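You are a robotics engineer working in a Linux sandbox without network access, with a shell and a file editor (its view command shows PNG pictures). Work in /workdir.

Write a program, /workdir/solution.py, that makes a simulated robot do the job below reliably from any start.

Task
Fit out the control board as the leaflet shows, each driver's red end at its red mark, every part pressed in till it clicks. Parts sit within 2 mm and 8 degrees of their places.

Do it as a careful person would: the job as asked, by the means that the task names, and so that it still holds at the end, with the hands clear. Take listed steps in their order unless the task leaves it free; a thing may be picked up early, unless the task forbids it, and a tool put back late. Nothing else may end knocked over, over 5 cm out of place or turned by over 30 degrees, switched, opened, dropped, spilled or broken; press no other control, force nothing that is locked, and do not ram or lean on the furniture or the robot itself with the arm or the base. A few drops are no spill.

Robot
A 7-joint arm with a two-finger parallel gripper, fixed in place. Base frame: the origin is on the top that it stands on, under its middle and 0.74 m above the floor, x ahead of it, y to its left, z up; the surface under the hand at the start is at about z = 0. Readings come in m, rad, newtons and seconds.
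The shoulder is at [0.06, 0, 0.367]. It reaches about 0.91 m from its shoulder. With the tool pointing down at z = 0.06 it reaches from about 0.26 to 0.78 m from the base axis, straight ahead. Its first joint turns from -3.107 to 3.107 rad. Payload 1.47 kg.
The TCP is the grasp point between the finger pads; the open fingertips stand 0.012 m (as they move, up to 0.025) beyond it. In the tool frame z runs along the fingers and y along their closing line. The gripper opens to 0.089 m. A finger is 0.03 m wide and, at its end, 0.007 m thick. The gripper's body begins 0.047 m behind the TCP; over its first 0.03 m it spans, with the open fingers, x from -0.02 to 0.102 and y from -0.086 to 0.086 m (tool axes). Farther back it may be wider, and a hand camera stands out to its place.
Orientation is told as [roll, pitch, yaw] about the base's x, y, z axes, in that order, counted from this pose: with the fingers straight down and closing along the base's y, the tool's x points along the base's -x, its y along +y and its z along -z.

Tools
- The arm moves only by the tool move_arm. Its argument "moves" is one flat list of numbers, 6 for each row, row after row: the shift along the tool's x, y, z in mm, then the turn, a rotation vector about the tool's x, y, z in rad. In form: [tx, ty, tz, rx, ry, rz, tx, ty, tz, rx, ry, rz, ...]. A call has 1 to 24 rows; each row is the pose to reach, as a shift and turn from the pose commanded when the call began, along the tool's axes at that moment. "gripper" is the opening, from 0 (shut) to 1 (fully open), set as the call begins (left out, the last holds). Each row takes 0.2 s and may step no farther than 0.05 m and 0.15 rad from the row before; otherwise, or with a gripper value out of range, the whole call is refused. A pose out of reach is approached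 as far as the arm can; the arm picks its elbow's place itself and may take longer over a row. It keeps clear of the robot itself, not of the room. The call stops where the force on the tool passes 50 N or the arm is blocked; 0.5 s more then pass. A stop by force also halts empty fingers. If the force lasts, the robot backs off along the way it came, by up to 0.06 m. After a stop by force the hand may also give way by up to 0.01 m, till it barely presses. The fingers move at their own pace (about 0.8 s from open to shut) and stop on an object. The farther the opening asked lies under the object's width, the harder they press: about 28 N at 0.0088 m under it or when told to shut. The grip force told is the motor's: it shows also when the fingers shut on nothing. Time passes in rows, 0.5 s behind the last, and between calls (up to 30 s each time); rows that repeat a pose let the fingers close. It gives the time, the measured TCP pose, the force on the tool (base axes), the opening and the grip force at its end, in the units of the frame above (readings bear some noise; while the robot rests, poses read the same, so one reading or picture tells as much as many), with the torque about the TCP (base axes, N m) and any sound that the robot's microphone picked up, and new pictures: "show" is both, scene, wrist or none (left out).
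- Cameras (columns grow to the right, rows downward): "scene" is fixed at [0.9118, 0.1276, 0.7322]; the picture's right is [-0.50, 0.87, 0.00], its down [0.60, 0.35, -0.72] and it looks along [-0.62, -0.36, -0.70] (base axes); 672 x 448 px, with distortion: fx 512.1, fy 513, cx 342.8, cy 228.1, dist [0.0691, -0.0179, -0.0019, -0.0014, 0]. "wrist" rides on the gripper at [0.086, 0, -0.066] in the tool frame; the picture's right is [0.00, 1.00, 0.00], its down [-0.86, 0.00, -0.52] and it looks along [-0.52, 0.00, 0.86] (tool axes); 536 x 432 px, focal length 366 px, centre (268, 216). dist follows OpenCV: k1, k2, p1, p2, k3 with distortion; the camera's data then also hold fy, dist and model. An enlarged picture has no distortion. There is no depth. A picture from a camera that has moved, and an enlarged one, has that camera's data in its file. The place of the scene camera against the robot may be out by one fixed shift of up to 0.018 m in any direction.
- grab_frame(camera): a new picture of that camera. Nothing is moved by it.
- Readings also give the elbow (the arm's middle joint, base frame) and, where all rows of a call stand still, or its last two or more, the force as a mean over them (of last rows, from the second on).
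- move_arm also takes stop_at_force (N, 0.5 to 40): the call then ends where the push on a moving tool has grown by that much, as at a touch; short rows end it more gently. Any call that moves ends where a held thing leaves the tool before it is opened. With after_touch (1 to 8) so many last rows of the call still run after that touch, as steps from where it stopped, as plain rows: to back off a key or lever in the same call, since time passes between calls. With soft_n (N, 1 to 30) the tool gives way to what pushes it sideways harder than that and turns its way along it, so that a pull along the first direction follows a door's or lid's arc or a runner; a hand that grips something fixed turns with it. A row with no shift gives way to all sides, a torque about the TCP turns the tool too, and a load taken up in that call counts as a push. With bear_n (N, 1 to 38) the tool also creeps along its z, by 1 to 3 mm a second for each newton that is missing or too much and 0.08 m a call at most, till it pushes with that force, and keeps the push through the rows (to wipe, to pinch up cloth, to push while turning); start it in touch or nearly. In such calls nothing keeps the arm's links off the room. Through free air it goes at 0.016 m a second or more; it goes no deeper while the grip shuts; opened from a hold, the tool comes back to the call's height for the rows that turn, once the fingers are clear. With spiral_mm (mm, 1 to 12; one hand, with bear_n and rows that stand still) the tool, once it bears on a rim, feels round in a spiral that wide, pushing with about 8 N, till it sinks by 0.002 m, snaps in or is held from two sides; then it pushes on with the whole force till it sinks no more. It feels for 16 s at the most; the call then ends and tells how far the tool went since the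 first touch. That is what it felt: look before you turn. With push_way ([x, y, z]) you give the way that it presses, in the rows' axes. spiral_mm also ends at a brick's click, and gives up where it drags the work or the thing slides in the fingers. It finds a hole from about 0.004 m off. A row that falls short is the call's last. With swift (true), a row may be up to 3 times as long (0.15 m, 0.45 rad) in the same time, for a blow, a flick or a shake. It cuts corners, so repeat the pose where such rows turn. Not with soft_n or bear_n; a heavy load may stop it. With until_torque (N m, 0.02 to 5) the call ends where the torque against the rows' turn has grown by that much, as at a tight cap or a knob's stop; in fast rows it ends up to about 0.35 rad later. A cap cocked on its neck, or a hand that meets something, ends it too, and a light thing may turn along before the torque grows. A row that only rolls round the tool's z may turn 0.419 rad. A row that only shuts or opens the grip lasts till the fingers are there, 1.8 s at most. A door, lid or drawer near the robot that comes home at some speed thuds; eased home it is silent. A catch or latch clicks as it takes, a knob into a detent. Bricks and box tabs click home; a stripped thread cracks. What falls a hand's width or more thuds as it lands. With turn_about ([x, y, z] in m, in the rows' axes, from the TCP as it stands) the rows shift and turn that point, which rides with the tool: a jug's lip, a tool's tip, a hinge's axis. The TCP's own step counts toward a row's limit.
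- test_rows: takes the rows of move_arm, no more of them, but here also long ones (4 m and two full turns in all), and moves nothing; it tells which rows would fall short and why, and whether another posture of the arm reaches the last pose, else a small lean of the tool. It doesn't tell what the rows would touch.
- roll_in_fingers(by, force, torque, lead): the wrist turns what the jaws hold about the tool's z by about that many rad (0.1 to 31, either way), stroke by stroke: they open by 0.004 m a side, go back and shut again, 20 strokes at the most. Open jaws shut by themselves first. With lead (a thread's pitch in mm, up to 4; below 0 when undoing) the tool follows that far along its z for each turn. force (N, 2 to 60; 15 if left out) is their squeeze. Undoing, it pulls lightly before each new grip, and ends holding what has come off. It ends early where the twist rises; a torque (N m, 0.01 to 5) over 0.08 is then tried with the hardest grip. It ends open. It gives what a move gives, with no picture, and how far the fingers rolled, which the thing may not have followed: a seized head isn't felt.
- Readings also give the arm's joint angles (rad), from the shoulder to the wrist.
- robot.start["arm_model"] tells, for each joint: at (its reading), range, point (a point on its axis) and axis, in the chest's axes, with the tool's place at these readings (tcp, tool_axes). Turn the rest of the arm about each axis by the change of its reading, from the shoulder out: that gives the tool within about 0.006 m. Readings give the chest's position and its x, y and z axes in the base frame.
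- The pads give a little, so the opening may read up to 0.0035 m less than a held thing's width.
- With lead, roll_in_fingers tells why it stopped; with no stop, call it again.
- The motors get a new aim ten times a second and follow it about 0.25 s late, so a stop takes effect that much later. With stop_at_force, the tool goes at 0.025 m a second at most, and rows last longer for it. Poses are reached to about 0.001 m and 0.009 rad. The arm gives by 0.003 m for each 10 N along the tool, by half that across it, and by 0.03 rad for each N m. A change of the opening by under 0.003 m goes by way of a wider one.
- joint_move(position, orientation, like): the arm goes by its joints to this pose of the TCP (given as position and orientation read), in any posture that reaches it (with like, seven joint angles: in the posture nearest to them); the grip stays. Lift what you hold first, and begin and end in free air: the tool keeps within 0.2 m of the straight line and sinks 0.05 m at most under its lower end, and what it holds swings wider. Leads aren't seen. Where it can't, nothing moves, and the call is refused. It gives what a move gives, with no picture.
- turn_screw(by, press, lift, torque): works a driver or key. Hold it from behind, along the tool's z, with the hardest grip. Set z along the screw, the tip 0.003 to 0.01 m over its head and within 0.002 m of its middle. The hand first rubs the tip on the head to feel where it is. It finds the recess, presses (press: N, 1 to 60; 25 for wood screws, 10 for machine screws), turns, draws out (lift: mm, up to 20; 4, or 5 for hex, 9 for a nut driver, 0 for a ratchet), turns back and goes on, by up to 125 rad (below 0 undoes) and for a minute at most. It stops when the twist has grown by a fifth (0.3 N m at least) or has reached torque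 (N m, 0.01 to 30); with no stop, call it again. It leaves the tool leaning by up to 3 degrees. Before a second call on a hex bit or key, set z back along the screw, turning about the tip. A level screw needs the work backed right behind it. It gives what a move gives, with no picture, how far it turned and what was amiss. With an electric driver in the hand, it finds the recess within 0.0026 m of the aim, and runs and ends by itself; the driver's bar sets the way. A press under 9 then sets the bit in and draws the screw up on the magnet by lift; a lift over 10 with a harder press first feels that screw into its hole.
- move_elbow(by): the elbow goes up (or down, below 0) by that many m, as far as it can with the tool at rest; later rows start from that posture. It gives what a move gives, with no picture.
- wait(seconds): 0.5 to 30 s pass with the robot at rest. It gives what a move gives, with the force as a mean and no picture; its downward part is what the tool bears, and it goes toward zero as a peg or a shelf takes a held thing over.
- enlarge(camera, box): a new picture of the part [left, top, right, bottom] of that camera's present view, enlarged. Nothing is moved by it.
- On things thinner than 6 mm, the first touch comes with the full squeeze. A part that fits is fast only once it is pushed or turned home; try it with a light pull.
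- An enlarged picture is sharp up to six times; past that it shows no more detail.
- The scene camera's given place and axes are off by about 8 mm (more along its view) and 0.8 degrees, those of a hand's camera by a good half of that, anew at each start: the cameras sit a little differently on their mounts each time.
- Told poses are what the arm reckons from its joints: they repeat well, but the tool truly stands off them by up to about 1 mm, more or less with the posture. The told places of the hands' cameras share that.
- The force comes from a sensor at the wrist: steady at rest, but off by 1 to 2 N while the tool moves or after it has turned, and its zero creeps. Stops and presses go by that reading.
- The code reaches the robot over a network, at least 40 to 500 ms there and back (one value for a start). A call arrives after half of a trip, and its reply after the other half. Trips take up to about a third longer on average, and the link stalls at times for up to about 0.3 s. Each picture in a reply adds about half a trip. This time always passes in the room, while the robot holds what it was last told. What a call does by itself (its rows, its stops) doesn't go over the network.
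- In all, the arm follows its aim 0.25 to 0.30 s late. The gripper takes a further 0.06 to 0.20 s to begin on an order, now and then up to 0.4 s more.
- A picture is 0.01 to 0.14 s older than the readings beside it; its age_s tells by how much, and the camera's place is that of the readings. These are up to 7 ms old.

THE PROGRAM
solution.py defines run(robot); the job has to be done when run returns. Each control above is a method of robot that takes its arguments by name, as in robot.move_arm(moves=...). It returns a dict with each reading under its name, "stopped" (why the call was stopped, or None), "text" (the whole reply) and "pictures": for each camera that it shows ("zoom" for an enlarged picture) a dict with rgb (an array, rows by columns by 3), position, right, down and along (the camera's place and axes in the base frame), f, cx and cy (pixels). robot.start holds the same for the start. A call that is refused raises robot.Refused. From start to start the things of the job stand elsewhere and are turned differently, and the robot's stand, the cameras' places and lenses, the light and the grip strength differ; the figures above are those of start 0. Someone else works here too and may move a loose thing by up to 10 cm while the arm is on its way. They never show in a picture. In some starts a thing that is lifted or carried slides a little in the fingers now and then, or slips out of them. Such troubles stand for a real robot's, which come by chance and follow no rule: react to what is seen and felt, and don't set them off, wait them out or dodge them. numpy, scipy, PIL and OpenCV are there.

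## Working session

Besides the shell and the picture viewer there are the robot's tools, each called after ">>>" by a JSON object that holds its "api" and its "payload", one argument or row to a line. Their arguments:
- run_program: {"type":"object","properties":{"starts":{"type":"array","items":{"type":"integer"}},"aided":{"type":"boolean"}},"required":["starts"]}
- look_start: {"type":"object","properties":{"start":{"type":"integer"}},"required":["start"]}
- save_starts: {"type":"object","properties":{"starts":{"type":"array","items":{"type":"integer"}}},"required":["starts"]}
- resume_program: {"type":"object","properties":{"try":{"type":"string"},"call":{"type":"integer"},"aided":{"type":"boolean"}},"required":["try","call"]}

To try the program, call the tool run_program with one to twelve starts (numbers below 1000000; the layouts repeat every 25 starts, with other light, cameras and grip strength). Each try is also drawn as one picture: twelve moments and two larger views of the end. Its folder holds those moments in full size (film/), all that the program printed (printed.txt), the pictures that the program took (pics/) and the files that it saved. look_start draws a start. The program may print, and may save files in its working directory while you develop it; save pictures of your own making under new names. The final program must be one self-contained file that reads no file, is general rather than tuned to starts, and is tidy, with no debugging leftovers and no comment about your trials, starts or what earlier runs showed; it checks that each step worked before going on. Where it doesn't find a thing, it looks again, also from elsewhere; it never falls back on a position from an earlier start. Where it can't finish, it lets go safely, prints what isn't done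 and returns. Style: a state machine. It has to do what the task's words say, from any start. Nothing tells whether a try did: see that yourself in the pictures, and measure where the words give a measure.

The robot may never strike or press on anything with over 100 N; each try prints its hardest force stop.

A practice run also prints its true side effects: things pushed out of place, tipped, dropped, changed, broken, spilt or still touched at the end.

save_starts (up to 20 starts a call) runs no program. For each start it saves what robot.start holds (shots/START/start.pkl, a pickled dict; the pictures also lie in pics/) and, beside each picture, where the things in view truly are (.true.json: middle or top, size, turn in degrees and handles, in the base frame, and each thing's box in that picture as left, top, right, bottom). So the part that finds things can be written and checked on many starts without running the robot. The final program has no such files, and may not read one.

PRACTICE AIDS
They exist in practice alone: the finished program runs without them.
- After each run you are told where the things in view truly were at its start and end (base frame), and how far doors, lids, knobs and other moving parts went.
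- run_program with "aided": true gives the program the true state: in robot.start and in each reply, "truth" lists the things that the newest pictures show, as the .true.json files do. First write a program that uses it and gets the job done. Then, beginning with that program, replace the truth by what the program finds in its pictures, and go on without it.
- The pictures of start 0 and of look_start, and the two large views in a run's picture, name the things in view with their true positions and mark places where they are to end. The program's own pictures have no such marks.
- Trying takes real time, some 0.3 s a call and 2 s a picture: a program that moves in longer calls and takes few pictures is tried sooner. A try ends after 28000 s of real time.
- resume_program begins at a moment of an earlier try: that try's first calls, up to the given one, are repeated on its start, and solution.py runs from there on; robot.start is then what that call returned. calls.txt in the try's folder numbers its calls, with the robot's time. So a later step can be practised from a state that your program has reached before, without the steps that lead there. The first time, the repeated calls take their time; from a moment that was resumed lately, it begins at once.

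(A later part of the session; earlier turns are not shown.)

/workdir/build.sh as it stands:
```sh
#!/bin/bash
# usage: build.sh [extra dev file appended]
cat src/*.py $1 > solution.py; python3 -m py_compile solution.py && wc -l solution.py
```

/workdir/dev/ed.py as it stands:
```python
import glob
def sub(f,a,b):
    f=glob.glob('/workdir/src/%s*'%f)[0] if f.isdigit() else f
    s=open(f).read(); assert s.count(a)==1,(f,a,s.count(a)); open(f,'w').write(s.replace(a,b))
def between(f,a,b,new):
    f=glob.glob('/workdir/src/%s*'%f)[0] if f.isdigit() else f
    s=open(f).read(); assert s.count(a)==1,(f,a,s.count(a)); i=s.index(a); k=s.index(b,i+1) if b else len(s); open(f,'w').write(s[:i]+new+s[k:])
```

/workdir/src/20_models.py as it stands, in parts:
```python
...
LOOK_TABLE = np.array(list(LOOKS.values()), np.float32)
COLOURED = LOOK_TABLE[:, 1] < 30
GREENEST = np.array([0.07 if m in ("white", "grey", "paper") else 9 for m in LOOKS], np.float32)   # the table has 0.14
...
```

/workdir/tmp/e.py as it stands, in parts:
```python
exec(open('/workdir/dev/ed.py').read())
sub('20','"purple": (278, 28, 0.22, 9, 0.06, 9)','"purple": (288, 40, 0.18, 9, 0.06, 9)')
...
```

```bash
cd /workdir; cat src/70_plan.py
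```

```text
# ----------------------------------------------------------------------------
# Planning: how to hold a part, and where to set it down for a new hold.
# ----------------------------------------------------------------------------

SPARE = 7.0               # the fingers open this much wider than a part
LIFT, STANDOFF = 15.0, 35.0   # a part is raised straight up by the first, then taken away by the second
REGRASP = 2.0             # the cost of setting a part down on the way


class Grasps:
    """Many ways to hold a kind of part: the tool's poses in the part's frame, the openings, the costs.
    Grasps with the same orientation share a stance."""

    DEPTHS, SIDEWAYS = (0.35, 0.5, 0.62, 0.72, 0.8, 0.87, 1.05), (0, -5, 5, -9, 9, -13, 13)

    def __init__(self, kind):
        body, angles, rows = kind.solid.with_berth(0), np.arange(-24, 24) * 7.5 * DEG, []
        shares = np.linspace(-0.96, 0.96, 25)
        for (index, axis, cost), sign, k in itertools.product(kind.handles, (1, -1), range(len(angles))):
            half, closing, side = body.half[index], sign * np.eye(3)[axis], np.eye(3)[1 - axis]
            along = math.sin(angles[k]) * side - math.cos(angles[k]) * EZ
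            R, width = np.column_stack([np.cross(closing, along), closing, along]), 2 * half[axis]
            x, _, z = (((shares[:, None, None] * side + shares[:, None] * EZ) * half).reshape(-1, 3) @ R).T
            for share, sideways in itertools.product(self.DEPTHS, self.SIDEWAYS):
                depth = (2 * share - 1) * (np.abs(along) @ half)
                pinched = x[(np.abs(x - sideways) < 15) & (z < depth) & (z > depth - 36)]
                area = 4 * half[1 - axis] * half[2] * len(pinched) / len(x)
                if area > 18:
                    T = pose(R, body.middle[index] + R @ (sideways, 0, depth - fingertip(width)))
                    rows.append((T, width, cost + 40 / area + 0.04 * abs(pinched.mean() - sideways),
                                 4 * k + 2 * axis + (sign > 0)))
        self.poses, self.width, self.cost, self.stance = map(np.array, zip(*rows))
        fits = self.room(np.eye(4), body, np.ones(len(rows), bool), wider=2.4) > 1.0
        self.poses, self.width, self.cost, self.stance = (x[fits] for x in (self.poses, self.width, self.cost, self.stance))
        self.slack = np.zeros(len(self.poses))   # how far each may cut into the berths

    def plus(self, grasp, width):
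        """These grasps and, as the last, the one in which a part is being held."""
        more = copy.copy(self)
        more.poses = np.concatenate([self.poses, grasp[None]])
        more.width, more.cost = np.append(self.width, width), np.append(self.cost, 0)
        more.stance, more.slack = np.append(self.stance, self.stance.max() + 1), np.append(self.slack, 0.6)
        return more

    def room(self, T, obstacles, among, wider=0.0, sweep=0.0):
        """The room round the hand in each grasp of a part at T."""
        room, obstacles = np.full(len(self.poses), -1.0), obstacles.near(T[:3, 3], 270)
        for width in np.unique(self.width[among]):
            chosen = among & (self.width == width)
            room[chosen] = hand(width + wider, sweep).solid.clearance(T @ self.poses[chosen], obstacles)
        return room

    def crowding(self, T, obstacles, among):
        """What each grasp of a part at T costs for its slant and for want of room."""
        slant = np.arccos(np.clip(-self.poses[:, :3, 2] @ T[2, :3], -1, 1))
        room = self.room(T, obstacles, among & (slant < 76 * DEG), sweep=SPARE) + self.slack
        return np.where(room > 0, 0.8 * (1 - room / 3) ** 2 + 0.5 * slant ** 2, np.inf)


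@functools.lru_cache(maxsize=None)
def grasps_of(kind):
    return Grasps(kind)


class Place:
    """A pose that a part may have, and what each grasp costs there. A goal ends the plan."""

    def __init__(self, T, costs, toll=0.0, goal=False, checked=True):
        self.T, self.costs, self.toll, self.goal, self.checked = T, costs, toll, goal, checked


class Approach:
    """The way of the tool to a part: from far, by near, to the grasp."""

    def __init__(self, part_pose, grasp, away, joints):
        self.part_pose, self.grasp, self.away, self.joints = part_pose, grasp, away, joints

    def path(self, part_pose=None):
        tool = (self.part_pose if part_pose is None else part_pose) @ self.grasp
        return shifted(tool, LIFT * EZ + STANDOFF * self.away), shifted(tool, LIFT * EZ), tool


class Carry:
    """One carry of a part: the width at which it is held, the approaches for taking and for leaving it,
    and whether it ends in the socket."""

    def __init__(self, width, taking, leaving, final):
        self.width, self.taking, self.leaving, self.final = width, taking, leaving, final


class Planner:
    def __init__(self, world):
        self.world, self.failures = world, []   # poses of the tool in which something went wrong

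    def plan(self, part, socket, regrasp=REGRASP, width=None):
        """The next carry of a part toward its socket, or with no socket to a free spot; None if there is none.
        A part that is in the hand comes with the width at which it is held."""
        world, kind = self.world, part.kind
        grasps, obstacles = grasps_of(kind), world.obstacles(part)
        if width:
            grasps = grasps.plus(inverse(part.grip), width)
            start = Place(None, np.r_[np.full(len(grasps.cost) - 1, np.inf), 0])
        else:
            start = Place(part.T, self.rate(grasps, part.T, obstacles))
        places = [self.seat(grasps, T, obstacles) for T in world.seats(socket)] if socket else []
        direct = min(((start.costs + grasps.cost + p.costs).min() for p in places), default=np.inf)
        for widen in (False, True)[int(direct > start.costs.min() + regrasp + 2):]:
            if widen and np.isfinite(start.costs).any():
                places += self.stations(part, grasps, obstacles, regrasp, goal=not socket)
            while chain := self.cheapest(grasps, start, places):
                approaches = self.checked(kind, grasps, chain, obstacles)
                if approaches:
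                    return Carry(grasps.width[chain[0][1]], *approaches[:2], bool(socket) and len(chain) == 2)
        return None

    def covering(self, socket, part):
        """Another thing that lies in the way into a socket, if there is one."""
        way = np.array([shifted(self.world.seats(socket)[0], z * EZ) for z in (socket.kind.foot, LIFT, 2 * LIFT, 0)])
        return next((other for other in self.world.loose + self.world.strays if other is not part
                     and socket.kind.solid.clearance(way, other.kind.solid.at(other.T)).min() < 0), None)

    def neighbours(self, part, socket):
        """Other loose parts close to this one or to its socket, the nearest first."""
        places = [part.middle] + ([self.world.seats(socket)[0][:3, 3]] if socket else [])
        distances = {other: np.linalg.norm(other.middle - places, axis=1).min() for other in self.world.loose}
        return sorted((other for other in distances if other is not part and distances[other] < 45), key=distances.get)

    def checked(self, kind, grasps, chain, obstacles):
        """The approaches along a chain. If one is wanting, the costs are put right and None is given."""
        approaches = []
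        for place, g in chain:
            if not place.checked:
                place.costs, place.checked = self.rate(grasps, place.T, obstacles), True
                return None
            in_hand = place.T is None
            approaches.append(None if in_hand else self.approach(kind, place.T, grasps.poses[g], grasps.width[g], obstacles))
            if not in_hand and approaches[-1] is None:
                alike = np.linalg.norm(grasps.poses[:, :3, 3] - grasps.poses[g, :3, 3], axis=1) < 12
                place.costs[alike & (grasps.stance == grasps.stance[g])] = np.inf
                return None
        return approaches

    @staticmethod
    def cheapest(grasps, start, places):
        """The cheapest chain of up to three carries from the start to a goal, as (place, grasp) for each
        taking and leaving; None if there is none."""
        if not places:
            return None
        costs, tolls, goals = (np.array([getattr(p, name) for p in places]) for name in ("costs", "toll", "goal"))
        levels = [np.where(goals, tolls, np.inf)]   # the cost from each place on, with so many carries left
        for _ in range(2):
            holding = grasps.cost + (costs + levels[-1][:, None]).min(0)
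            levels.append(tolls + np.where(goals, 0, (costs + holding).min(1)))
        chain, here = [], start
        while not here.goal:
            total = costs + levels.pop()[:, None] + here.costs + grasps.cost
            k, g = np.unravel_index(total.argmin(), total.shape)
            if not np.isfinite(total[k, g]):
                return None
            chain += [(here, g), (places[k], g)]
            here = places[k]
        return chain

    def rate(self, grasps, T, obstacles, among=True):
        costs = grasps.crowding(T, obstacles, among)
        for tool in self.failures:
            if np.linalg.norm(tool[:3, 3] - T[:3, 3]) < 60:
                likeness_of_turn = np.einsum("nij,ij->n", grasps.poses[:, :3, :3], T[:3, :3].T @ tool[:3, :3])
                costs += 1.2 * (likeness_of_turn > 1 + 2 * math.cos(20 * DEG))
        return self.with_reach(grasps, [T], costs, obstacles)[0]

    def with_reach(self, grasps, poses, costs, obstacles):
        """The costs of the grasps at each of the poses, with the awkwardness of the arm added."""
        order = np.argsort(costs)[:np.isfinite(costs).sum()]
        stances, first = np.unique(grasps.stance[order], return_index=True)
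        awkward = np.full((len(poses), grasps.stance.max() + 1), np.inf)
        if len(stances):
            tools = np.concatenate([T @ grasps.poses[order[first]] for T in poses])
            awkward[:, stances] = self.world.postures(tools, obstacles)[1].reshape(len(poses), -1)
        return costs + awkward[:, grasps.stance]

    def seat(self, grasps, T, obstacles):
        """The socket as a goal. Upright grasps are liked, and those that leave the camera a view of it."""
        lean = np.arccos(np.clip(-grasps.poses[:, 2, 2], -1, 1))
        rays = unit((T @ grasps.poses @ CAMERA)[:, :3, 3] - T[:3, 3])
        sightlines = T[:3, 3] + 4 * EZ + np.array([18, 28, 38])[:, None, None] * rays
        hidden = obstacles.near(T[:3, 3], 60).distances(sightlines).min((0, 2)) < 0
        costs = self.rate(grasps, T, obstacles, lean < 50 * DEG) + 2 * (lean / (20 * DEG)) ** 2 + 0.5 * hidden
        return Place(T, costs, goal=True)

    def stations(self, part, grasps, obstacles, toll, goal):
        """Where the part could be set down: on free spots of the table, or flat over a rack's corner."""
        spots, places = self.free_spots(part), []
        groups = [([flat_pose(*spot[:2], yaw) @ rest for spot in spots for yaw in np.arange(8) * math.pi / 4],
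                   TABLE, 0.1 / steady) for rest, steady in part.kind.rests if steady > 7 * DEG]
        if self.world.racks and not goal:
            corners = [rack.T @ flat_pose(x * RACK.shape.high[0], y * RACK.shape.high[1], math.atan2(y, x), RACK_TOP)
                       for rack in self.world.racks for x in (-1, 1) for y in (-1, 1)]
            support = Solid.joined([TABLE, RACK.solid.at(self.world.racks[0].T)])
            groups += [([T @ perch for T in corners], support, 0.2) for perch in part.kind.perches]
        for poses, support, risk in groups:
            rough = self.with_reach(grasps, poses, grasps.crowding(poses[0], support, True) + 0.1, obstacles)
            places += [Place(T, costs, toll + risk, goal, False) for T, costs in zip(poses, rough)]
        others = self.world.obstacles(part, *self.world.racks)
        return [p for p in places if np.isfinite(p.costs).any() and others.distances(p.T[:3, 3] + 30 * EZ).min() > 25]

    def openness(self, spots, part):
        """How well spots on the table suit a part: by the room round them, and by being within easy reach."""
        world = self.world
        room = Solid.joined([t.kind.solid.at(t.T) for t in world.things(part)]).distances(spots + 10 * EZ).min(-1)
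        radius = np.linalg.norm((spots - world.arm.kinematics.points[0])[..., :2], axis=-1)
        return np.minimum(room, 110) - 0.4 * np.maximum(np.abs(radius - 460) - 60, 0) - world.outside(spots, 60)

    def free_spots(self, part):
        """Two open spots on the table, well apart."""
        board, ((x0, y0), (x1, y1)) = self.world.board, WORK_AREA
        spots = apply(board.T, [(x, y, 0) for x in range(x0, x1, 15) for y in range(y0, y1, 15)])
        merit = self.openness(spots, part) - 0.03 * np.linalg.norm(spots - board.middle, axis=1)
        first = spots[merit.argmax()]
        return first, spots[np.where(np.linalg.norm(spots - first, axis=1) > 170, merit, -np.inf).argmax()]

    def approach(self, kind, T, grasp, width, obstacles):
        """A free way to and from a grasp: straight from above, or else along the fingers."""
        world, tool, empty = self.world, T @ grasp, hand(width, SPARE).solid
        laden = Solid.joined([empty, kind.solid.at(inverse(grasp))])
        (joints,), (awkward,) = world.postures(tool[None], obstacles)
        rising = np.array([shifted(tool, share * LIFT * EZ) for share in (0.25, 0.5, 0.75)])
        if not np.isfinite(awkward) or empty.clearance(rising, obstacles).min() <= 0:
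            return None
        for away in (EZ, -tool[:3, 2], unit(-tool[:3, 2] * [1, 1, 0.3])):
            leaving = np.array([shifted(tool, LIFT * EZ + share * STANDOFF * away) for share in np.linspace(0, 1, 6)])
            postures, awkward = world.arm.kinematics.inverse(leaving, near=joints)
            room = laden.clearance(leaving, obstacles, 8.0)
            if np.isfinite(awkward).all() and room.min() > 0 and room[-1] > 6 and world.arm_clearance(postures, obstacles).min() > 3:
                return Approach(T, grasp, away, postures[-1])
        return None

    def strokes(self, part):
        """Pushes that take a part toward open ground, the best first: (direction, length, gain)."""
        others, body = self.world.obstacles(part), part.kind.solid.with_berth(0)
        lengths, found = np.arange(0, 131, 10.0), []
        for angle in np.arange(24) * 15 * DEG:
            way = turn(EZ * angle) @ EX
            room = body.clearance(np.array([shifted(part.T, 2 * EZ + s * way) for s in lengths]), others)
            free = np.minimum.accumulate(room) > min(room[0], 1.0) - 0.4
            merit = self.openness(part.middle * [1, 1, 0] + lengths[:, None] * way, part)
            gain = np.where(free & (lengths > 15), merit - merit[0] - 0.05 * lengths, -np.inf)
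            if np.isfinite(gain).any():
                found.append((way, lengths[gain.argmax()], gain.max()))
        return sorted(found, key=lambda stroke: -stroke[2])

    def rake(self, part):
        """A push of the shut fingers against a part that cannot be grasped where it lies: the tool's poses
        above the start, at the start and at the end, and the posture for the first. None if there is none."""
        world, shut = self.world, hand(0)
        others, every = (world.obstacles(*without).near(part.middle, 400) for without in ([part], []))
        corners = shut.shape.corners.reshape(-1, 3)
        foot = part.middle * [1, 1, 0] + EZ * (max(part.kind.lowest(part.T), 0) + 1.2)
        starts, costs = [], []   # for a push along x
        for roll, pitch, side in itertools.product((0, -15, 15, -25, 25, -33, 33, -42, 42), (0, -12, 12, -25, 25), (-1, 1)):
            R = turn(EX * pitch * DEG) @ turn(EY * roll * DEG) @ turn(EZ * side * math.pi / 2) @ FINGERS_DOWN
            points = corners @ R.T
            low = points[points[:, 2] < points[:, 2].min() + 3]
            edge = np.array([low[:, 0].max(), (low[:, 1].min() + low[:, 1].max()) / 2, low[:, 2].min()])
            for aside, back in itertools.product((0, -5, 5, -10, 10), (9, 12, 15, 18, 22, 28, 36)):
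                starts.append(pose(R, np.array([-back, aside, 0]) - edge))
                costs.append(abs(roll) / 40 + abs(pitch) / 12 + abs(aside) / (4 if pitch else 8) + back / 30)
        for way, length, _ in self.strokes(part):
            poses, cost = flat_pose(*foot[:2], heading(way), foot[2]) @ np.array(starts), np.array(costs)
            for tool in self.failures:
                cost[np.linalg.norm(poses[:, :3, 3] - tool[:3, 3], axis=1) < 8] = np.inf
            stroke = (length + 8) * way
            for shift in [z * EZ for z in (0, 10, 25, 50)] + [share * stroke for share in np.linspace(0.1, 1, 10)]:
                poses, cost = poses[np.isfinite(cost)], cost[np.isfinite(cost)]
                obstacles = others if shift @ way > 0 else every
                cost[shut.solid.clearance(pose(position=shift) @ poses, obstacles) < 0.3] = np.inf
            best = np.argsort(cost)[:np.isfinite(cost).sum()]
            best = best[np.unique(poses[best, :3, :3].round(3), axis=0, return_index=True)[1]]
            if len(best):
                paths = np.stack([pose(position=shift) @ poses[best] for shift in (50 * EZ, 0 * EZ, stroke)], 1)
                joints, awkward = world.postures(paths.reshape(-1, 4, 4), others)
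                total = cost[best] + awkward.reshape(-1, 3).max(1)
                if np.isfinite(total).any():
                    return paths[total.argmin()], joints[3 * total.argmin()]
        return None
```

```bash
cd /workdir; cat src/80_job.py
```

```text
# ----------------------------------------------------------------------------
# The job, as a state machine.
# ----------------------------------------------------------------------------

TOUCH, PULL = 4.0, 9.0          # N that count as a touch, and as a light pull
PRESSES = (4, 7, 11, 15, 19, 24, 30)   # N with which a part is pressed, one after the other
# Where a part is tried beside its seat as seen: along the camera's line of sight, and across it.
POKES = np.array([(0, 0), (0, 0), (0.8, 0), (-0.8, 0), (0, 0.8), (0, -0.8), (1.6, 0), (-1.6, 0)])
LOOKING = 50.0                  # the opening at which the fingers leave the view free
MOST_ATTEMPTS, MOST_TROUBLES = 16, 50   # for one socket, and in all
SEARCH_DISTANCES = (330, 250, 430)


class Job:
    """Each state is a method that does its step, checks it and gives the next state."""

    def __init__(self, robot):
        self.arm = Arm(robot)
        self.world = World(self.arm)
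        self.sight, self.planner = Sight(self.world), Planner(self.world)
        self.socket = self.part = self.carry = None
        self.goal = None         # the socket, or None while a part is only being put out of the way
        self.seat = self.bias = None   # where the held part is to go, and how far beside that it is aimed
        self.misjudged = 0.0     # by how much the held part has been felt to be lower than it is seen
        self.way_out = []        # poses by which the hand leaves where it is
        self.last_seen = None    # where a part was before it went missing
        self.attempts = self.searches = self.carries = self.pokes = self.troubles = 0
        self.given_up = []

    def run(self):
        state = self.rise
        while state:
            try:
                state = state()
            except (Trouble, self.arm.robot.Refused, ValueError, cv2.error) as trouble:
                print(f"Trouble: {trouble}.")
                self.troubles += 1
                if self.troubles > (MOST_TROUBLES + 5 if self.socket else 5):
                    state = self.report
                elif self.socket:
                    state = self.recover

    # Getting to know the bench

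    def rise(self):
        arm = self.arm
        if not arm.slide(shifted(arm.aim, EZ * max(TALL + 60 - arm.aim[2, 3], 1))):
            arm.slide(shifted(arm.aim, -20 * unit(arm.aim[:3, 3] * [1, 1, 0])))
        return self.find_board

    def find_board(self):
        return self.find_leaflet if self.sight.find_board() else self.report

    def find_leaflet(self):
        return self.calibrate if self.sight.find_leaflet() else self.report

    def calibrate(self):
        return self.survey if self.sight.calibrate() else self.report

    def survey(self):
        self.sight.survey(380, lambda: False)
        return self.choose

    # Choosing a part

    def candidates(self):
        return [p for p in self.world.loose if p.kind is self.socket.kind]

    def choose(self):
        world = self.world
        socket = next((s for s in SOCKETS if s not in world.seated and s not in self.given_up), None)
        if socket is None or self.troubles > MOST_TROUBLES:
            return self.finish
        if socket is not self.socket:
            self.socket, self.attempts, self.searches, self.carries, self.planner.failures = socket, 0, 0, 0, []
        if self.attempts >= MOST_ATTEMPTS:
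            return self.give_up
        if not self.candidates():
            return self.search
        mouth = apply(world.board.T, socket.seat[:3, 3])
        self.part, self.goal = min(self.candidates(), key=lambda p: np.linalg.norm(p.middle - mouth)
                                   + 2000 * max(0.8 - p.match.support, 0)), socket
        if blocker := self.planner.covering(socket, self.part):
            self.part, self.goal = blocker, None
        return self.make_out if self.part in world.strays else self.inspect

    def look_round(self, stray, finished):
        """Look at a stray from other sides, till it is finished."""
        eyes = [apply(self.arm.tool, CAMERA[:3, 3])]
        while not finished() and len(eyes) < 3 and self.sight.look_at(stray.middle, shun=eyes, without=[stray]):
            eyes.append(apply(self.arm.tool, CAMERA[:3, 3]))
            self.sight.scan()

    def make_out(self):
        """Something unknown lies in the way into the socket. If no look tells what it is, touch has to."""
        world, middle = self.world, self.part.middle
        self.attempts += 1
        self.arm.grip(WIDEST)

        def near(stray):
            return np.linalg.norm(stray.middle - middle) < 25

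        self.look_round(self.part, lambda: not any(map(near, world.strays)))
        world.strays = [s for s in world.strays if not near(s)]
        return self.choose

    def search(self):
        """Look at what could not be made out, then over the bench again."""
        sight, kind = self.sight, self.socket.kind
        if self.searches == len(SEARCH_DISTANCES):
            return self.give_up
        self.arm.grip(WIDEST)
        if self.last_seen is not None and sight.look_at(self.last_seen, WIDE_VIEWS):
            sight.scan()
        for stray in [s for s in self.world.strays if kind in s.kind.kinds][:4]:
            self.look_round(stray, self.candidates)
        if not self.candidates():
            sight.survey(SEARCH_DISTANCES[self.searches], self.candidates, self.last_seen)
            self.searches += 1
        return self.choose

    def give_up(self):
        self.given_up.append(self.socket)
        return self.choose

    def inspect(self):
        """Take a close look at the part and at what lies round it."""
        part, sight = self.part, self.sight
        self.attempts += 1
        self.last_seen = part.middle
        self.arm.grip(max(self.arm.asked, LOOKING))
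        eyes = []
        for _ in range(3):
            if not sight.look_at(self.last_seen, shun=eyes, without=[part]):
                break
            eyes.append(apply(self.arm.tool, CAMERA[:3, 3]))
            found = [p for p in sight.scan(self.last_seen) if p.kind is part.kind]
            nearest = min(found, key=lambda p: np.linalg.norm(p.middle - self.last_seen), default=None)
            if nearest and np.linalg.norm(nearest.middle - self.last_seen) < 25:
                self.part = nearest
                return self.plan
            if part not in self.world.loose and not any(np.linalg.norm(s.middle - self.last_seen) < 25 for s in self.world.strays):
                break
        if part in self.world.loose:
            self.world.loose.remove(part)
        return self.choose

    def plan(self):
        """Plan a carry. Where there is none, make room: take a neighbour away, or push the part into the open."""
        if self.attempts > MOST_ATTEMPTS:
            return self.choose
        planner, part = self.planner, self.part
        self.carry = planner.plan(part, self.goal, REGRASP * (1 + self.carries / 2))
        if self.carry:
            return self.reach
        for other in planner.neighbours(part, self.goal):
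            if planner.plan(other, None):
                self.part, self.goal = other, None
                return self.inspect
        return self.rake

    def rake(self):
        arm, part = self.arm, self.part
        push = self.planner.rake(part)
        if push is None:
            self.attempts += 3
            return self.choose
        (above, start, end), joints = push
        self.planner.failures.append(start)
        arm.grip(0)
        if not self.world.travel(above, joints):
            return self.choose
        self.way_out = [above]
        self.touch_down(start)
        begin, stroke = arm.aim, end[:3, 3] - start[:3, 3]
        arm.slide(shifted(begin, stroke), step=4.0, stop_at_force=PULL)
        done = arm.aim[:3, 3] - begin[:3, 3]
        part.T = shifted(part.T, unit(done) * max(np.linalg.norm(done) - 8, 0))
        back = shifted(arm.aim, -unit(stroke) * min(np.linalg.norm(done), 8))
        self.way_out = [back, shifted(back, 50 * EZ)]
        self.withdraw()
        return self.inspect

    # Taking it

    def reach(self):
        arm, part, carry = self.arm, self.part, self.carry
        far, _, tool = carry.taking.path()
        arm.grip(carry.width + SPARE)
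        if self.world.travel(far, carry.taking.joints):
            match = self.sight.refit(part, part.T, twist=0.03)
            if match.followed and np.linalg.norm(match.T[:3, 3] - part.T[:3, 3]) < 4:
                part.T = match.T
                return self.grasp
        self.planner.failures.append(tool)
        return self.choose

    def touch_down(self, *way):
        """Go along a way with care. A touch just short of its end is eased off, an earlier one is trouble."""
        arm = self.arm
        if not arm.slide(*way, step=5.0, stop_at_force=TOUCH):
            arm.slide(shifted(arm.aim, 0.6 * EZ))
        if np.linalg.norm(arm.aim[:3, 3] - way[-1][:3, 3]) > 2.5:
            self.planner.failures.append(way[-1])
            raise Trouble("the hand met something on its way")

    def grasp(self):
        arm, world, part, carry = self.arm, self.world, self.part, self.carry
        far, near, tool = carry.taking.path(part.T)
        self.way_out = [near, far]
        self.touch_down(far, near, tool)
        match = self.sight.refit(part, part.T)
        if match.quality < 0.3 and not match.followed:
            raise Trouble("the part is no longer between the fingers")
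        part.grip = inverse(arm.tool) @ (match.T if match.followed else part.T)
        arm.grip(0)
        if not self.holds():
            self.planner.failures.append(tool)
            raise Trouble("the fingers did not close on the part")
        world.loose.remove(part)
        world.held = part
        return self.lift

    def lift(self):
        """Raise the part with a light pull. One that is fast in its own socket is left there."""
        arm, world, part = self.arm, self.world, self.part
        self.carries += 1
        if not arm.slide(self.way_out[0], step=3.0, stop_at_force=PULL) and self.holds():
            if self.goal and any(is_home(part.T, seat) for seat in world.seats(self.goal)):
                self.seat = part.T
                return self.release
            if not arm.slide(self.way_out[0], step=3.0, stop_at_force=2 * PULL):
                self.planner.failures.append(arm.aim)
                world.loose.append(self.let_go())
                raise Trouble("the part is caught")
        self.withdraw()
        return self.bring

    def holds(self):
        return -4.5 < self.arm.opening - self.carry.width < 1.5 and self.arm.opening > 2

    def withdraw(self):
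        if self.way_out:
            way, self.way_out = self.way_out, []
            self.arm.slide(*way, step=10.0)

    def after_slip(self, shift=1.5, twist=3 * DEG):
        """Measure how the part sits in the hand. Gives the state that deals with a slip, if there was one."""
        if self.arm.stopped:
            self.arm.rest()
        if self.arm.opening < 2:
            raise Trouble("the part has slipped out of the fingers")
        if not self.holds() or not self.sight.measure_grip():
            return self.lay_down
        slip = difference(self.part.grip, inverse(self.carry.leaving.grasp))
        return self.replan if np.linalg.norm(slip[:3]) > shift or np.linalg.norm(slip[3:]) > twist else None

    def bring(self):
        carry = self.carry
        if state := self.after_slip():
            return state
        if not self.world.travel(carry.leaving.path()[0], carry.leaving.joints):
            self.planner.failures.append(carry.leaving.path()[2])
            return self.replan
        if state := self.after_slip():
            return state
        carry.leaving.grasp = inverse(self.part.grip)
        far, near, _ = carry.leaving.path()
        self.way_out = [near, far]
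        return self.arrive if carry.final else self.set_down

    def replan(self):
        """Plan on from the way that the part really sits in the hand."""
        self.withdraw()
        self.attempts += 0.5
        if self.attempts > MOST_ATTEMPTS:
            return self.lay_down
        for goal in dict.fromkeys((self.goal, None)):
            if carry := self.planner.plan(self.part, goal, REGRASP * (1 + self.carries / 2), self.carry.width):
                self.carry = carry
                return self.bring
        return self.lay_down

    def set_down(self):
        far, near, tool = self.carry.leaving.path()
        self.touch_down(far, near, shifted(tool, 3 * EZ))
        self.arm.slide(shifted(tool, -3 * EZ), step=0.5, stop_at_force=2.0)
        self.world.loose.append(self.let_go())
        self.withdraw()
        return self.inspect if self.goal else self.choose

    def lay_down(self):
        """Put the part on an open spot just as it sits in the hand, to be found anew."""
        arm, world = self.arm, self.world
        self.withdraw()
        poses = np.array([flat_pose(x, y, yaw, 110) @ pose(FINGERS_DOWN) for x, y, _ in self.planner.free_spots(self.part)
                          for yaw in np.arange(8) * math.pi / 4])
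        joints, cost = self.sight.rate_viewpoints(poses)
        if not any(np.isfinite(cost[k]) and world.travel(poses[k], joints[k]) for k in np.argsort(cost)[:6]):
            raise Trouble("there is no free way for the part")
        self.way_out, self.last_seen = [arm.aim], arm.aim[:3, 3] * [1, 1, 0]
        arm.slide(shifted(arm.aim, EZ * (fingertip(arm.opening) + 1 - arm.aim[2, 3])), step=1.5, stop_at_force=2.5)
        self.let_go()
        self.withdraw()
        return self.look_for_it

    def let_go(self):
        part, self.world.held = self.world.held, None
        part.T = self.arm.tool @ part.grip
        self.arm.grip(max(self.carry.width, self.arm.opening) + SPARE)
        return part

    # Fitting it

    def sight_seat(self):
        """The part's seat as the camera has it from here."""
        return self.sight.board_from_here(self.socket) @ inverse(self.world.board.T) @ self.carry.leaving.part_pose

    def hover(self, gap):
        """Go to where the part's foot is so far above the socket."""
        arm = self.arm
        goal = shifted(self.seat, (self.part.kind.foot + gap) * EZ + self.bias) @ inverse(self.part.grip)
        lag = difference(arm.aim, arm.tool)
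        if not arm.slide(nudged(goal, 0.5 * lag * [1, 1, 0, 1, 1, 1]), step=2.0, stop_at_force=TOUCH):
            arm.slide(shifted(arm.aim, EZ))

    def arrive(self):
        far, near, _ = self.carry.leaving.path()
        self.bias, self.misjudged, self.pokes = np.zeros(3), 0.0, 0
        self.touch_down(far, shifted(near, 2 * EZ))
        self.seat = self.sight_seat()
        self.hover(3.0)
        return self.align

    def align(self):
        """Bring the part's foot just over the socket's mouth, by sight."""
        arm, part = self.arm, self.part
        self.seat = self.sight_seat()
        for _ in range(4):
            if state := self.after_slip(3.0, 6 * DEG):
                return state
            miss = difference(arm.tool @ part.grip, shifted(self.seat, self.bias))
            beside = (miss[:3] + part.kind.foot * np.cross(EZ, miss[3:]))[:2]
            if np.linalg.norm(beside) < 0.4 and np.linalg.norm(miss[3:]) < 1.5 * DEG:
                break
            self.hover(2.0)
        return self.press

    def press(self):
        """Lower the part into its socket and press ever harder as long as it yields, till it clicks."""
        arm, part, clicks = self.arm, self.part, self.arm.clicks
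        home = shifted(arm.aim, EZ * ((self.seat - arm.tool @ part.grip)[2, 3] + self.misjudged))

        def push(force):
            arm.slide(shifted(home, -EZ * (1.5 + GIVE * force)), step=0.6, stop_at_force=force)

        for force in PRESSES:
            push(force)
            if arm.clicks > clicks:
                push(PULL)
                return self.release
            sunk = part.kind.foot - (arm.aim - home)[2, 3]
            pushed_aside = np.linalg.norm((arm.tool - home)[:2, 3]) > 2.0
            if (force > TOUCH and sunk < 0.12 * force - 0.4) or pushed_aside or not arm.stopped or not self.holds():
                break
        return self.feel

    def feel(self):
        """The part has not clicked. If it stands on the rim its height is known, and so the aim can be bettered."""
        arm, part = self.arm, self.part
        self.pokes += 1
        self.after_slip()
        self.seat, T = self.sight_seat(), arm.tool @ part.grip
        ray, height = T[:3, 3] - apply(arm.tool, CAMERA[:3, 3]), T[2, 3] - self.seat[2, 3] - part.kind.foot
        if -1.5 < height < 3:
            self.misjudged = 0.8 * height
        lifted = arm.slide(shifted(arm.aim, EZ * max(2 + self.misjudged - height, 1)), step=1.0, stop_at_force=PULL)
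        if not lifted and is_home(T, self.seat):
            return self.release
        if self.pokes == len(POKES):
            self.planner.failures.append(self.carry.leaving.path()[2])
            return self.lay_down
        self.bias = self.misjudged * ray / ray[2] + turn(EZ * heading(ray))[:, :2] @ POKES[self.pokes]
        self.hover(2.0)
        return self.align

    def release(self):
        """Let go, and see that the part sits in its place."""
        part, world, sight = self.let_go(), self.world, self.sight
        self.withdraw()
        part.T = min(world.seats(self.socket), key=lambda T: np.linalg.norm(difference(T, self.seat)[3:]))
        world.seated[self.socket], eyes = part, []
        for _ in range(3):
            match = sight.refit(part, part.T)
            if match.followed and is_home(match.T, part.T):
                return self.choose
            eyes.append(apply(self.arm.tool, CAMERA[:3, 3]))
            sight.look_at(part.middle, shun=eyes, without=[part])
        del world.seated[self.socket]
        self.last_seen = part.middle
        return self.look_for_it

    # When things go wrong, and at the end

    def recover(self):
        """Get clear, and go on from what is then in the hand."""
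        arm, world = self.arm, self.world
        arm.rest()
        if world.held and arm.opening > 2:
            return self.replan if self.holds() and self.troubles <= MOST_TROUBLES else self.lay_down
        if world.held:
            self.last_seen, world.held = apply(arm.tool, world.held.grip[:3, 3]) * [1, 1, 0], None
            self.withdraw()
            return self.look_for_it
        if arm.asked == 0 and arm.opening > 2:
            arm.grip(arm.opening + SPARE)
        self.withdraw()
        return self.choose

    def look_for_it(self):
        """See where a part has come to lie that left the hand, and whether anything lies on the board."""
        board = self.world.board.middle
        self.attempts += 1
        self.arm.grip(WIDEST)
        for point in [self.last_seen, board][:1 + (np.linalg.norm(self.last_seen - board) > 70)]:
            if self.sight.look_at(point, WIDE_VIEWS):
                self.sight.scan()
        return self.choose

    def finish(self):
        """Raise the hand well clear."""
        arm = self.arm
        joints = self.world.aloft(arm.joints)[-1]
        self.world.travel(arm.kinematics.forward(joints[None])[0][0], joints)
        return self.report

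    def report(self):
        if self.world.held:
            self.arm.slide(shifted(self.arm.aim, -EZ * self.arm.aim[2, 3]), step=1.5, stop_at_force=2.5)
            self.let_go()
            self.arm.slide(shifted(self.arm.aim, 50 * EZ))
        missing = [s.name for s in SOCKETS if s not in self.world.seated]
        print(f"Not done: {', '.join(missing)}." if missing else "All parts are fitted.")


def is_home(T, seat):
    miss = difference(T, seat)
    return np.linalg.norm(miss[:2]) < 2.0 and abs(miss[2]) < 2.0 and np.linalg.norm(miss[3:]) < 8 * DEG


def run(robot):
    Job(robot).run()
```

```bash
cd /workdir; export OMP_NUM_THREADS=1 OPENBLAS_NUM_THREADS=1; cp -r src dev/src_ctx6
python3 - <<'E'
exec(open('/workdir/dev/ed.py').read())
sub('20','COLOURED = LOOK_TABLE[:, 1] < 30','COLOURED = LOOK_TABLE[:, 1] <= 40')
E
./build.sh "dev/hooks.py dev/hooks2.py"; cat dev/idtest.py; python3 dev/idtest.py 019_start12 11 27; python3 dev/idtest.py 017_start15 5 298; cat dev/hooks.py dev/hooks2.py; cat dev/lg.sh
```

```text
2312 solution.py
exec(open('/workdir/dev/replay.py').read())
# re-run identification on logged dumps: idtest.py run [numbers]
run=sys.argv[1]; ns=[int(a) for a in sys.argv[2:]] or sorted(int(os.path.basename(f)[:3]) for f in glob.glob(rundir(run)+'/dbg/*_id.jpg'))
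scans=sorted(int(os.path.basename(f)[:3]) for f in glob.glob(rundir(run)+'/dbg/*_scan.jpg'))
ims=[]
for n in ns:
    view,d=load(run,n); kinds=[KINDS[k] for k in d['kinds']]; t=time.time()
    w=world_of(run,min(s for s in scans if s>n)); S=Sight.__new__(Sight); S.world=w; S.zoom=lambda *a:view
    old=Match(KINDS[d['kind']],d['pose'],view,stiffness(1.5,.1),(.5,.35))
    got=[]; _s=Sight.settle; S.settle=lambda m,v:(got.append((m,_s(S,m,v))),got[-1][1])[1]
    part=S.identify(view,view.project(d['middle']),kinds); best=got[-1][1]; deep=len(got)>1
    dd=np.linalg.norm(apply(best.T,best.kind.shape.middle)-apply(old.T,old.kind.shape.middle))
    if deep or dd>3 or best.kind is not old.kind or len(sys.argv)>2 or not part:
        print(n,old.kind.name,'q%.2f s%.2f'%(old.quality,old.support),'->',best.kind.name if part else 'STRAY','q%.2f s%.2f'%(best.quality,best.support),'moved %.1f'%dd,'turned %.0f'%(np.linalg.norm(difference(best.T,old.T)[3:])/DEG),'deep' if deep else '','rest' if best is not got[-1][0] else 'FREE','d %.0f'%np.linalg.norm(best.T[:3,3]-view.eye),'%.1fs'%(time.time()-t),flush=True)
        ims.append(draw(view,[(best.kind.shape,best.T)],text='%d %s s%.2f'%(n,best.kind.name,best.support)))
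if ims: sheet(ims[:12],4,'tmp/a.png',0.75)
11 stick q0.74 s0.82 -> stick q0.73 s0.80 moved 0.7 turned 0  rest d 373 0.5s
27 stick q0.62 s0.82 -> stick q0.61 s0.81 moved 0.5 turned 0  rest d 148 0.7s
5 stick q0.77 s0.75 -> stick q0.83 s0.89 moved 0.1 turned 180  rest d 439 0.6s
298 stick q0.73 s0.76 -> stick q0.77 s0.86 moved 0.7 turned 180  rest d 179 0.5s

# ---- development hooks (not part of the final program) ----
import time, pickle, os
np.set_printoptions(precision=2, suppress=True, linewidth=170)
_LOG = open("log.txt", "w"); _T0 = time.time(); _N = [0]
def log(*a): _LOG.write(" ".join(["%5.0f" % (time.time() - _T0)] + [str(x) for x in a]) + "\n"); _LOG.flush()
def pstr(T): return "(%.1f %.1f %.1f) yaw %.1f tilt %.1f" % (*T[:3, 3], heading(T[:3, 0]) / DEG, math.acos(np.clip(abs(T[2, 2]), 0, 1)) / DEG if T[2,2]<0 and False else math.acos(np.clip(T[2, 2], -1, 1)) / DEG)
def overlay(view, items, name, text=""):
    im = np.ascontiguousarray((255 * np.clip(view.rgb * (view.gains / 255), 0, 1) ** .75).astype("u1"))
    for shape, T in items:
        e = Edges(shape, T, view, 3000)
        for p in view.project(apply(T, e.points)): cv2.circle(im, tuple(int(round(v * 16)) for v in p), 10, (255, 0, 255), -1, cv2.LINE_AA, 4)
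    _N[0] += 1; os.makedirs("dbg", exist_ok=True)
    cv2.putText(im, f"{_N[0]} {name} {text}", (3, 14), 0, 0.5, (255, 255, 0), 1)
    cv2.imwrite(f"dbg/{_N[0]:03d}_{name}.jpg", im[:, :, ::-1]); return _N[0]
def dump(n, view, **more):
    hid = [(t.kind.name, t.T, t.kind.shape.boxes if t.kind.name in ("hand", "stray") else None) for t in view.hiding]
    pickle.dump(dict(rgb=cv2.imencode(".png", view.rgb)[1], T=view.T, told=view.told, f=view.f, centre=view.centre, gains=view.gains, hiding=hid, **more), open(f"dbg/{n:03d}.pkl", "wb"))
def hook(cls, name):
    def deco(fn):
        old = getattr(cls, name)
        setattr(cls, name, lambda self, *a, **k: fn(old, self, *a, **k))
    return deco
_LAST = {}
@hook(Sight, "view_of")
def _(old, self, *a, **k):
    _LAST["view"] = v = old(self, *a, **k); return v
@hook(Sight, "snap")
def _(old, self):
    _LAST["wide"] = v = old(self); return v
@hook(Sight, "settle")
def _(old, self, m, view):
    r = old(self, m, view); _LAST["match"] = (m, r); return r
@hook(Sight, "identify")
def _(old, self, wide, pixel, kinds):
    t = time.time(); part = old(self, wide, pixel, kinds)
    if kinds:
        m0, m = _LAST["match"]; v = _LAST["view"]
        n = overlay(v, [(m.kind.shape, m.T)], "id", "%s q%.2f s%.2f %s" % (m.kind.name, m.quality, m.support, "rest" if m is not m0 else "FREE"))
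        dump(n, v, kinds=[k.name for k in kinds], middle=wide.on_level(pixel, 10), kind=m.kind.name, pose=m.T)
        log(f"  #{n} id", m.kind.name if part else "STRAY " + m.kind.name, "mid", apply(m.T, m.kind.shape.middle).round(1), "yaw %.0f tilt %.0f" % (heading(m.T[:3, 0]) / DEG, math.acos(np.clip(m.T[2, 2], -1, 1)) / DEG),
            "q %.2f s %.2f (free %.2f %.2f low %.1f)" % (m.quality, m.support, m0.quality, m0.support, m0.kind.lowest(m0.T)), "rest" if m is not m0 else "FREE", "d %.0f" % np.linalg.norm(m.T[:3, 3] - v.eye), "%.1fs" % (time.time() - t))
    return part
@hook(Sight, "scan")
def _(old, self, *a, **k):
    r = old(self, *a, **k); w = self.world; v = _LAST["wide"]
    n = overlay(v, [(t.kind.shape, t.T) for t in w.things()], "scan"); dump(n, v, things=[(t.kind.name, t.T) for t in w.things()])
    log(f"#{n} scan: loose", len(w.loose), "racks", len(w.racks), "strays", len(w.strays)); return r
@hook(Sight, "find_board")
def _(old, self):
    r = old(self); w = self.world
    if r: overlay(_LAST["view"], [(BOARD.shape, w.board.T)], "board")
    log("board", r and pstr(w.board.T), "gains", self.gains); return r
@hook(Sight, "find_leaflet")
def _(old, self):
    r = old(self); w = self.world
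    n = overlay(_LAST["view"], [(LEAFLET.shape, w.leaflet.T)] if r else [], "leaflet"); dump(n, _LAST["view"], board=w.board.T)
    log("leaflet", r and (pstr(w.leaflet.T), apply(w.leaflet.T @ inverse(LEAFLET_LEAN), (0, 96.5, 0)))); return r
@hook(Sight, "calibrate")
def _(old, self):
    r = old(self); log("calib", r, pstr(self.world.board.T), difference(self.correction, np.eye(4)) * [1, 1, 1, 1000, 1000, 1000]); return r
_fit = fit_edges
def fit_edges(shape, T, views, *a, **k):
    r = _fit(shape, T, views, *a, **k)
    if shape is BOARD.shape: log("   boardfit", r[0][:3, 3], "yaw %.2f" % (heading(r[0][:3, 0]) / DEG), "tilt", 1000 * r[0][2, :2], "s %.2f" % r[2])
    if shape is LEAFLET.shape: log("   leaffit", r[0][:3, 3], "s %.2f" % r[2], np.linalg.inv(r[1])[:2, :2].trace())
    return r
_ff = find_footprints
def find_footprints(kind, *a, **k):
    r = _ff(kind, *a, **k); log("   footprints", kind.name, [round(float(s), 2) for s, _ in r[:6]]); return r
@hook(Arm, "swing")
def _(old, self, goal, joints):
    r = old(self, goal, joints)
    if not r or np.abs(self.joints - joints).max() > 0.25 or np.linalg.norm(self.force) > 4: log("   swing", r, joints, "got", self.joints, "F", self.force)
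    return r

def tw(d): return "[%.2f %.2f %.2f | %.1f %.1f %.1f]" % (*d[:3], *(d[3:] / DEG))
def last_line(arm): return " ".join(l for l in arm.text.splitlines() if not l.startswith(("position", "orientation", "joint", "elbow", "chest", "ft_force", "gripper_", "wrist_t", "time_s"))).replace("the force on the tool changed by as much as was asked; the commanded pose now lies on the row's line, as far along as the tool got", "force")[:200]
def rel(T, seat): return tw(difference(inverse(seat) @ T, np.eye(4)))
@hook(Sight, "refit")
def _(old, self, part, T, *a, **k):
    m = old(self, part, T, *a, **k)
    n = overlay(m.view, [(m.kind.shape, m.T)], "refit", "q%.2f s%.2f" % (m.quality, m.support)); dump(n, m.view, kind=m.kind.name, pose=m.T, guess=T)
    _LAST["refit"] = m; _LAST["rtext"] = f"#{n} q %.2f s %.2f" % (m.quality, m.support)
    if not _LAST.get("gripping"): log("  refit", _LAST["rtext"], tw(difference(m.T, T)))
    return m
@hook(Sight, "measure_grip")
def _(old, self):
    p = self.world.held; g = p.grip; _LAST["gripping"] = True; r = old(self); _LAST["gripping"] = False; job = _LAST["job"]
    log("  grip", _LAST["rtext"], "" if r else "BAD", "change", tw(difference(p.grip, g)), "w %.1f" % self.arm.opening, ("OFF " + rel(self.arm.tool @ p.grip, job.seat)) if _LAST["state"] in ("align", "feel") else ""); return r
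@hook(Sight, "board_from_here")
def _(old, self, socket):
    r = old(self, socket); v = _LAST["view"]
    n = overlay(v, [(BOARD.shape, r)], "socket"); dump(n, v, board=r); _LAST["board"] = r
    log(f"  #{n} board here", tw(difference(r @ socket.seat, self.world.board.T @ socket.seat))); return r
@hook(Planner, "plan")
def _(old, self, part, *a, **k):
    t = time.time(); r = old(self, part, *a, **k)
    sl = lambda T: math.acos(np.clip(-T[2, 2], -1, 1)) / DEG
    log("  plan", part.kind.name, r and "w%.1f slant %.0f>%.0f final %s to %s grip %s" % (r.width, sl(r.taking.path()[2]) if r.taking else -1, sl(r.leaving.path()[2]), r.final, r.leaving.part_pose[:3, 3].round(), inverse(r.leaving.grasp)[:3, 3].round(1)), "%.1fs" % (time.time() - t)); return r
@hook(Arm, "note")
def _(old, self, reply):
    old(self, reply)
    if self.stopped and _LAST.get("state") != "press" or "heard" in self.text: log("   ! t%.0f" % reply["time_s"], self.tool[:3, 3], "F", self.force, last_line(self))
    _LAST["time"] = reply["time_s"]
@hook(Arm, "grip")
def _(old, self, opening):
    old(self, opening)
    if abs(opening - self.opening) > 1: log("   fingers %.1f -> %.1f" % (opening, self.opening), "F", self.force)
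_print = print
import sys, traceback
def print(*a):
    log("PRINT", *a); _print(*a)
    if sys.exc_info()[0] not in (None, Trouble): log("EXC", traceback.format_exc()); _print("EXC", traceback.format_exc()[-600:])
_CAP = [3600]
def _state(name):
    @hook(Job, name)
    def _(old, self, *a):
        _LAST["job"], _LAST["state"] = self, name
        if name not in ("choose", "plan", "arrive", "lift", "grasp"): log("==", name.upper(), self.socket.name if self.socket else "", "t%.0f" % _LAST["time"])
        if time.time() - _T0 > _CAP[0] and not self.world.held or time.time() - _T0 > _CAP[0] + 120: print("DEV CAP"); return None
        r = old(self, *a)
        if name == "press" and r == self.release: log("CLICK", self.socket.name, "cam %.0f" % (heading(inverse(self.world.board.T)[:3, :3] @ (apply(self.arm.tool, CAMERA[:3, 3]) - self.seat[:3, 3])) / DEG), tw(np.kron(np.eye(2), self.world.board.T[:3, :3].T) @ difference(self.arm.tool @ self.part.grip, self.seat)), "pokes", self.pokes)
        if name == "release": log("SEATED", self.socket.name, "pokes", self.pokes, "carries", self.carries, rel(_LAST["refit"].T, self.sight.board_from_here(self.socket) @ inverse(self.world.board.T) @ self.part.T), self.socket in self.world.seated)
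        return r
for _n in "choose inspect plan reach grasp bring set_down arrive align press feel release check search rake recover push_home finish replan give_up lift lay_down look_for_it make_out".split():
    if hasattr(Job, _n): _state(_n)

@hook(Arm, "slide")
def _(old, self, *a, **k):
    r = old(self, *a, **k); job = _LAST.get("job")
    if job and _LAST["state"] == "press": log("   PRESS", k["stop_at_force"], "at", rel(self.tool @ job.part.grip, job.seat), "w %.1f" % self.opening)
    return r
#!/bin/bash
# lg.sh RUN[_startS] [t0 t1]
for d in $(ls -d /workdir/runs/$1 /workdir/runs/$1_start* 2>/dev/null); do f=$d/log.txt; echo "#### $(basename $d)"
if [ -n "$3" ]; then grep -v "footprints\|boardfit\|leaffit" $f | awk -v a=$2 -v b=$3 '$1>=a && $1<=b' | cut -c1-170
else grep "SEATED\|PRINT\|GIVE_UP\|SEARCH\|RECOVER\|REPLAN\|RAKE\|LAY_DOWN\|LOOK_FOR\|MAKE_OUT\|FEEL\|PUSH\|None\|BAD\|calib\|thud\|EXC" $f | grep -v "${SKIP:-zzzz}" | cut -c1-150; fi; done
```

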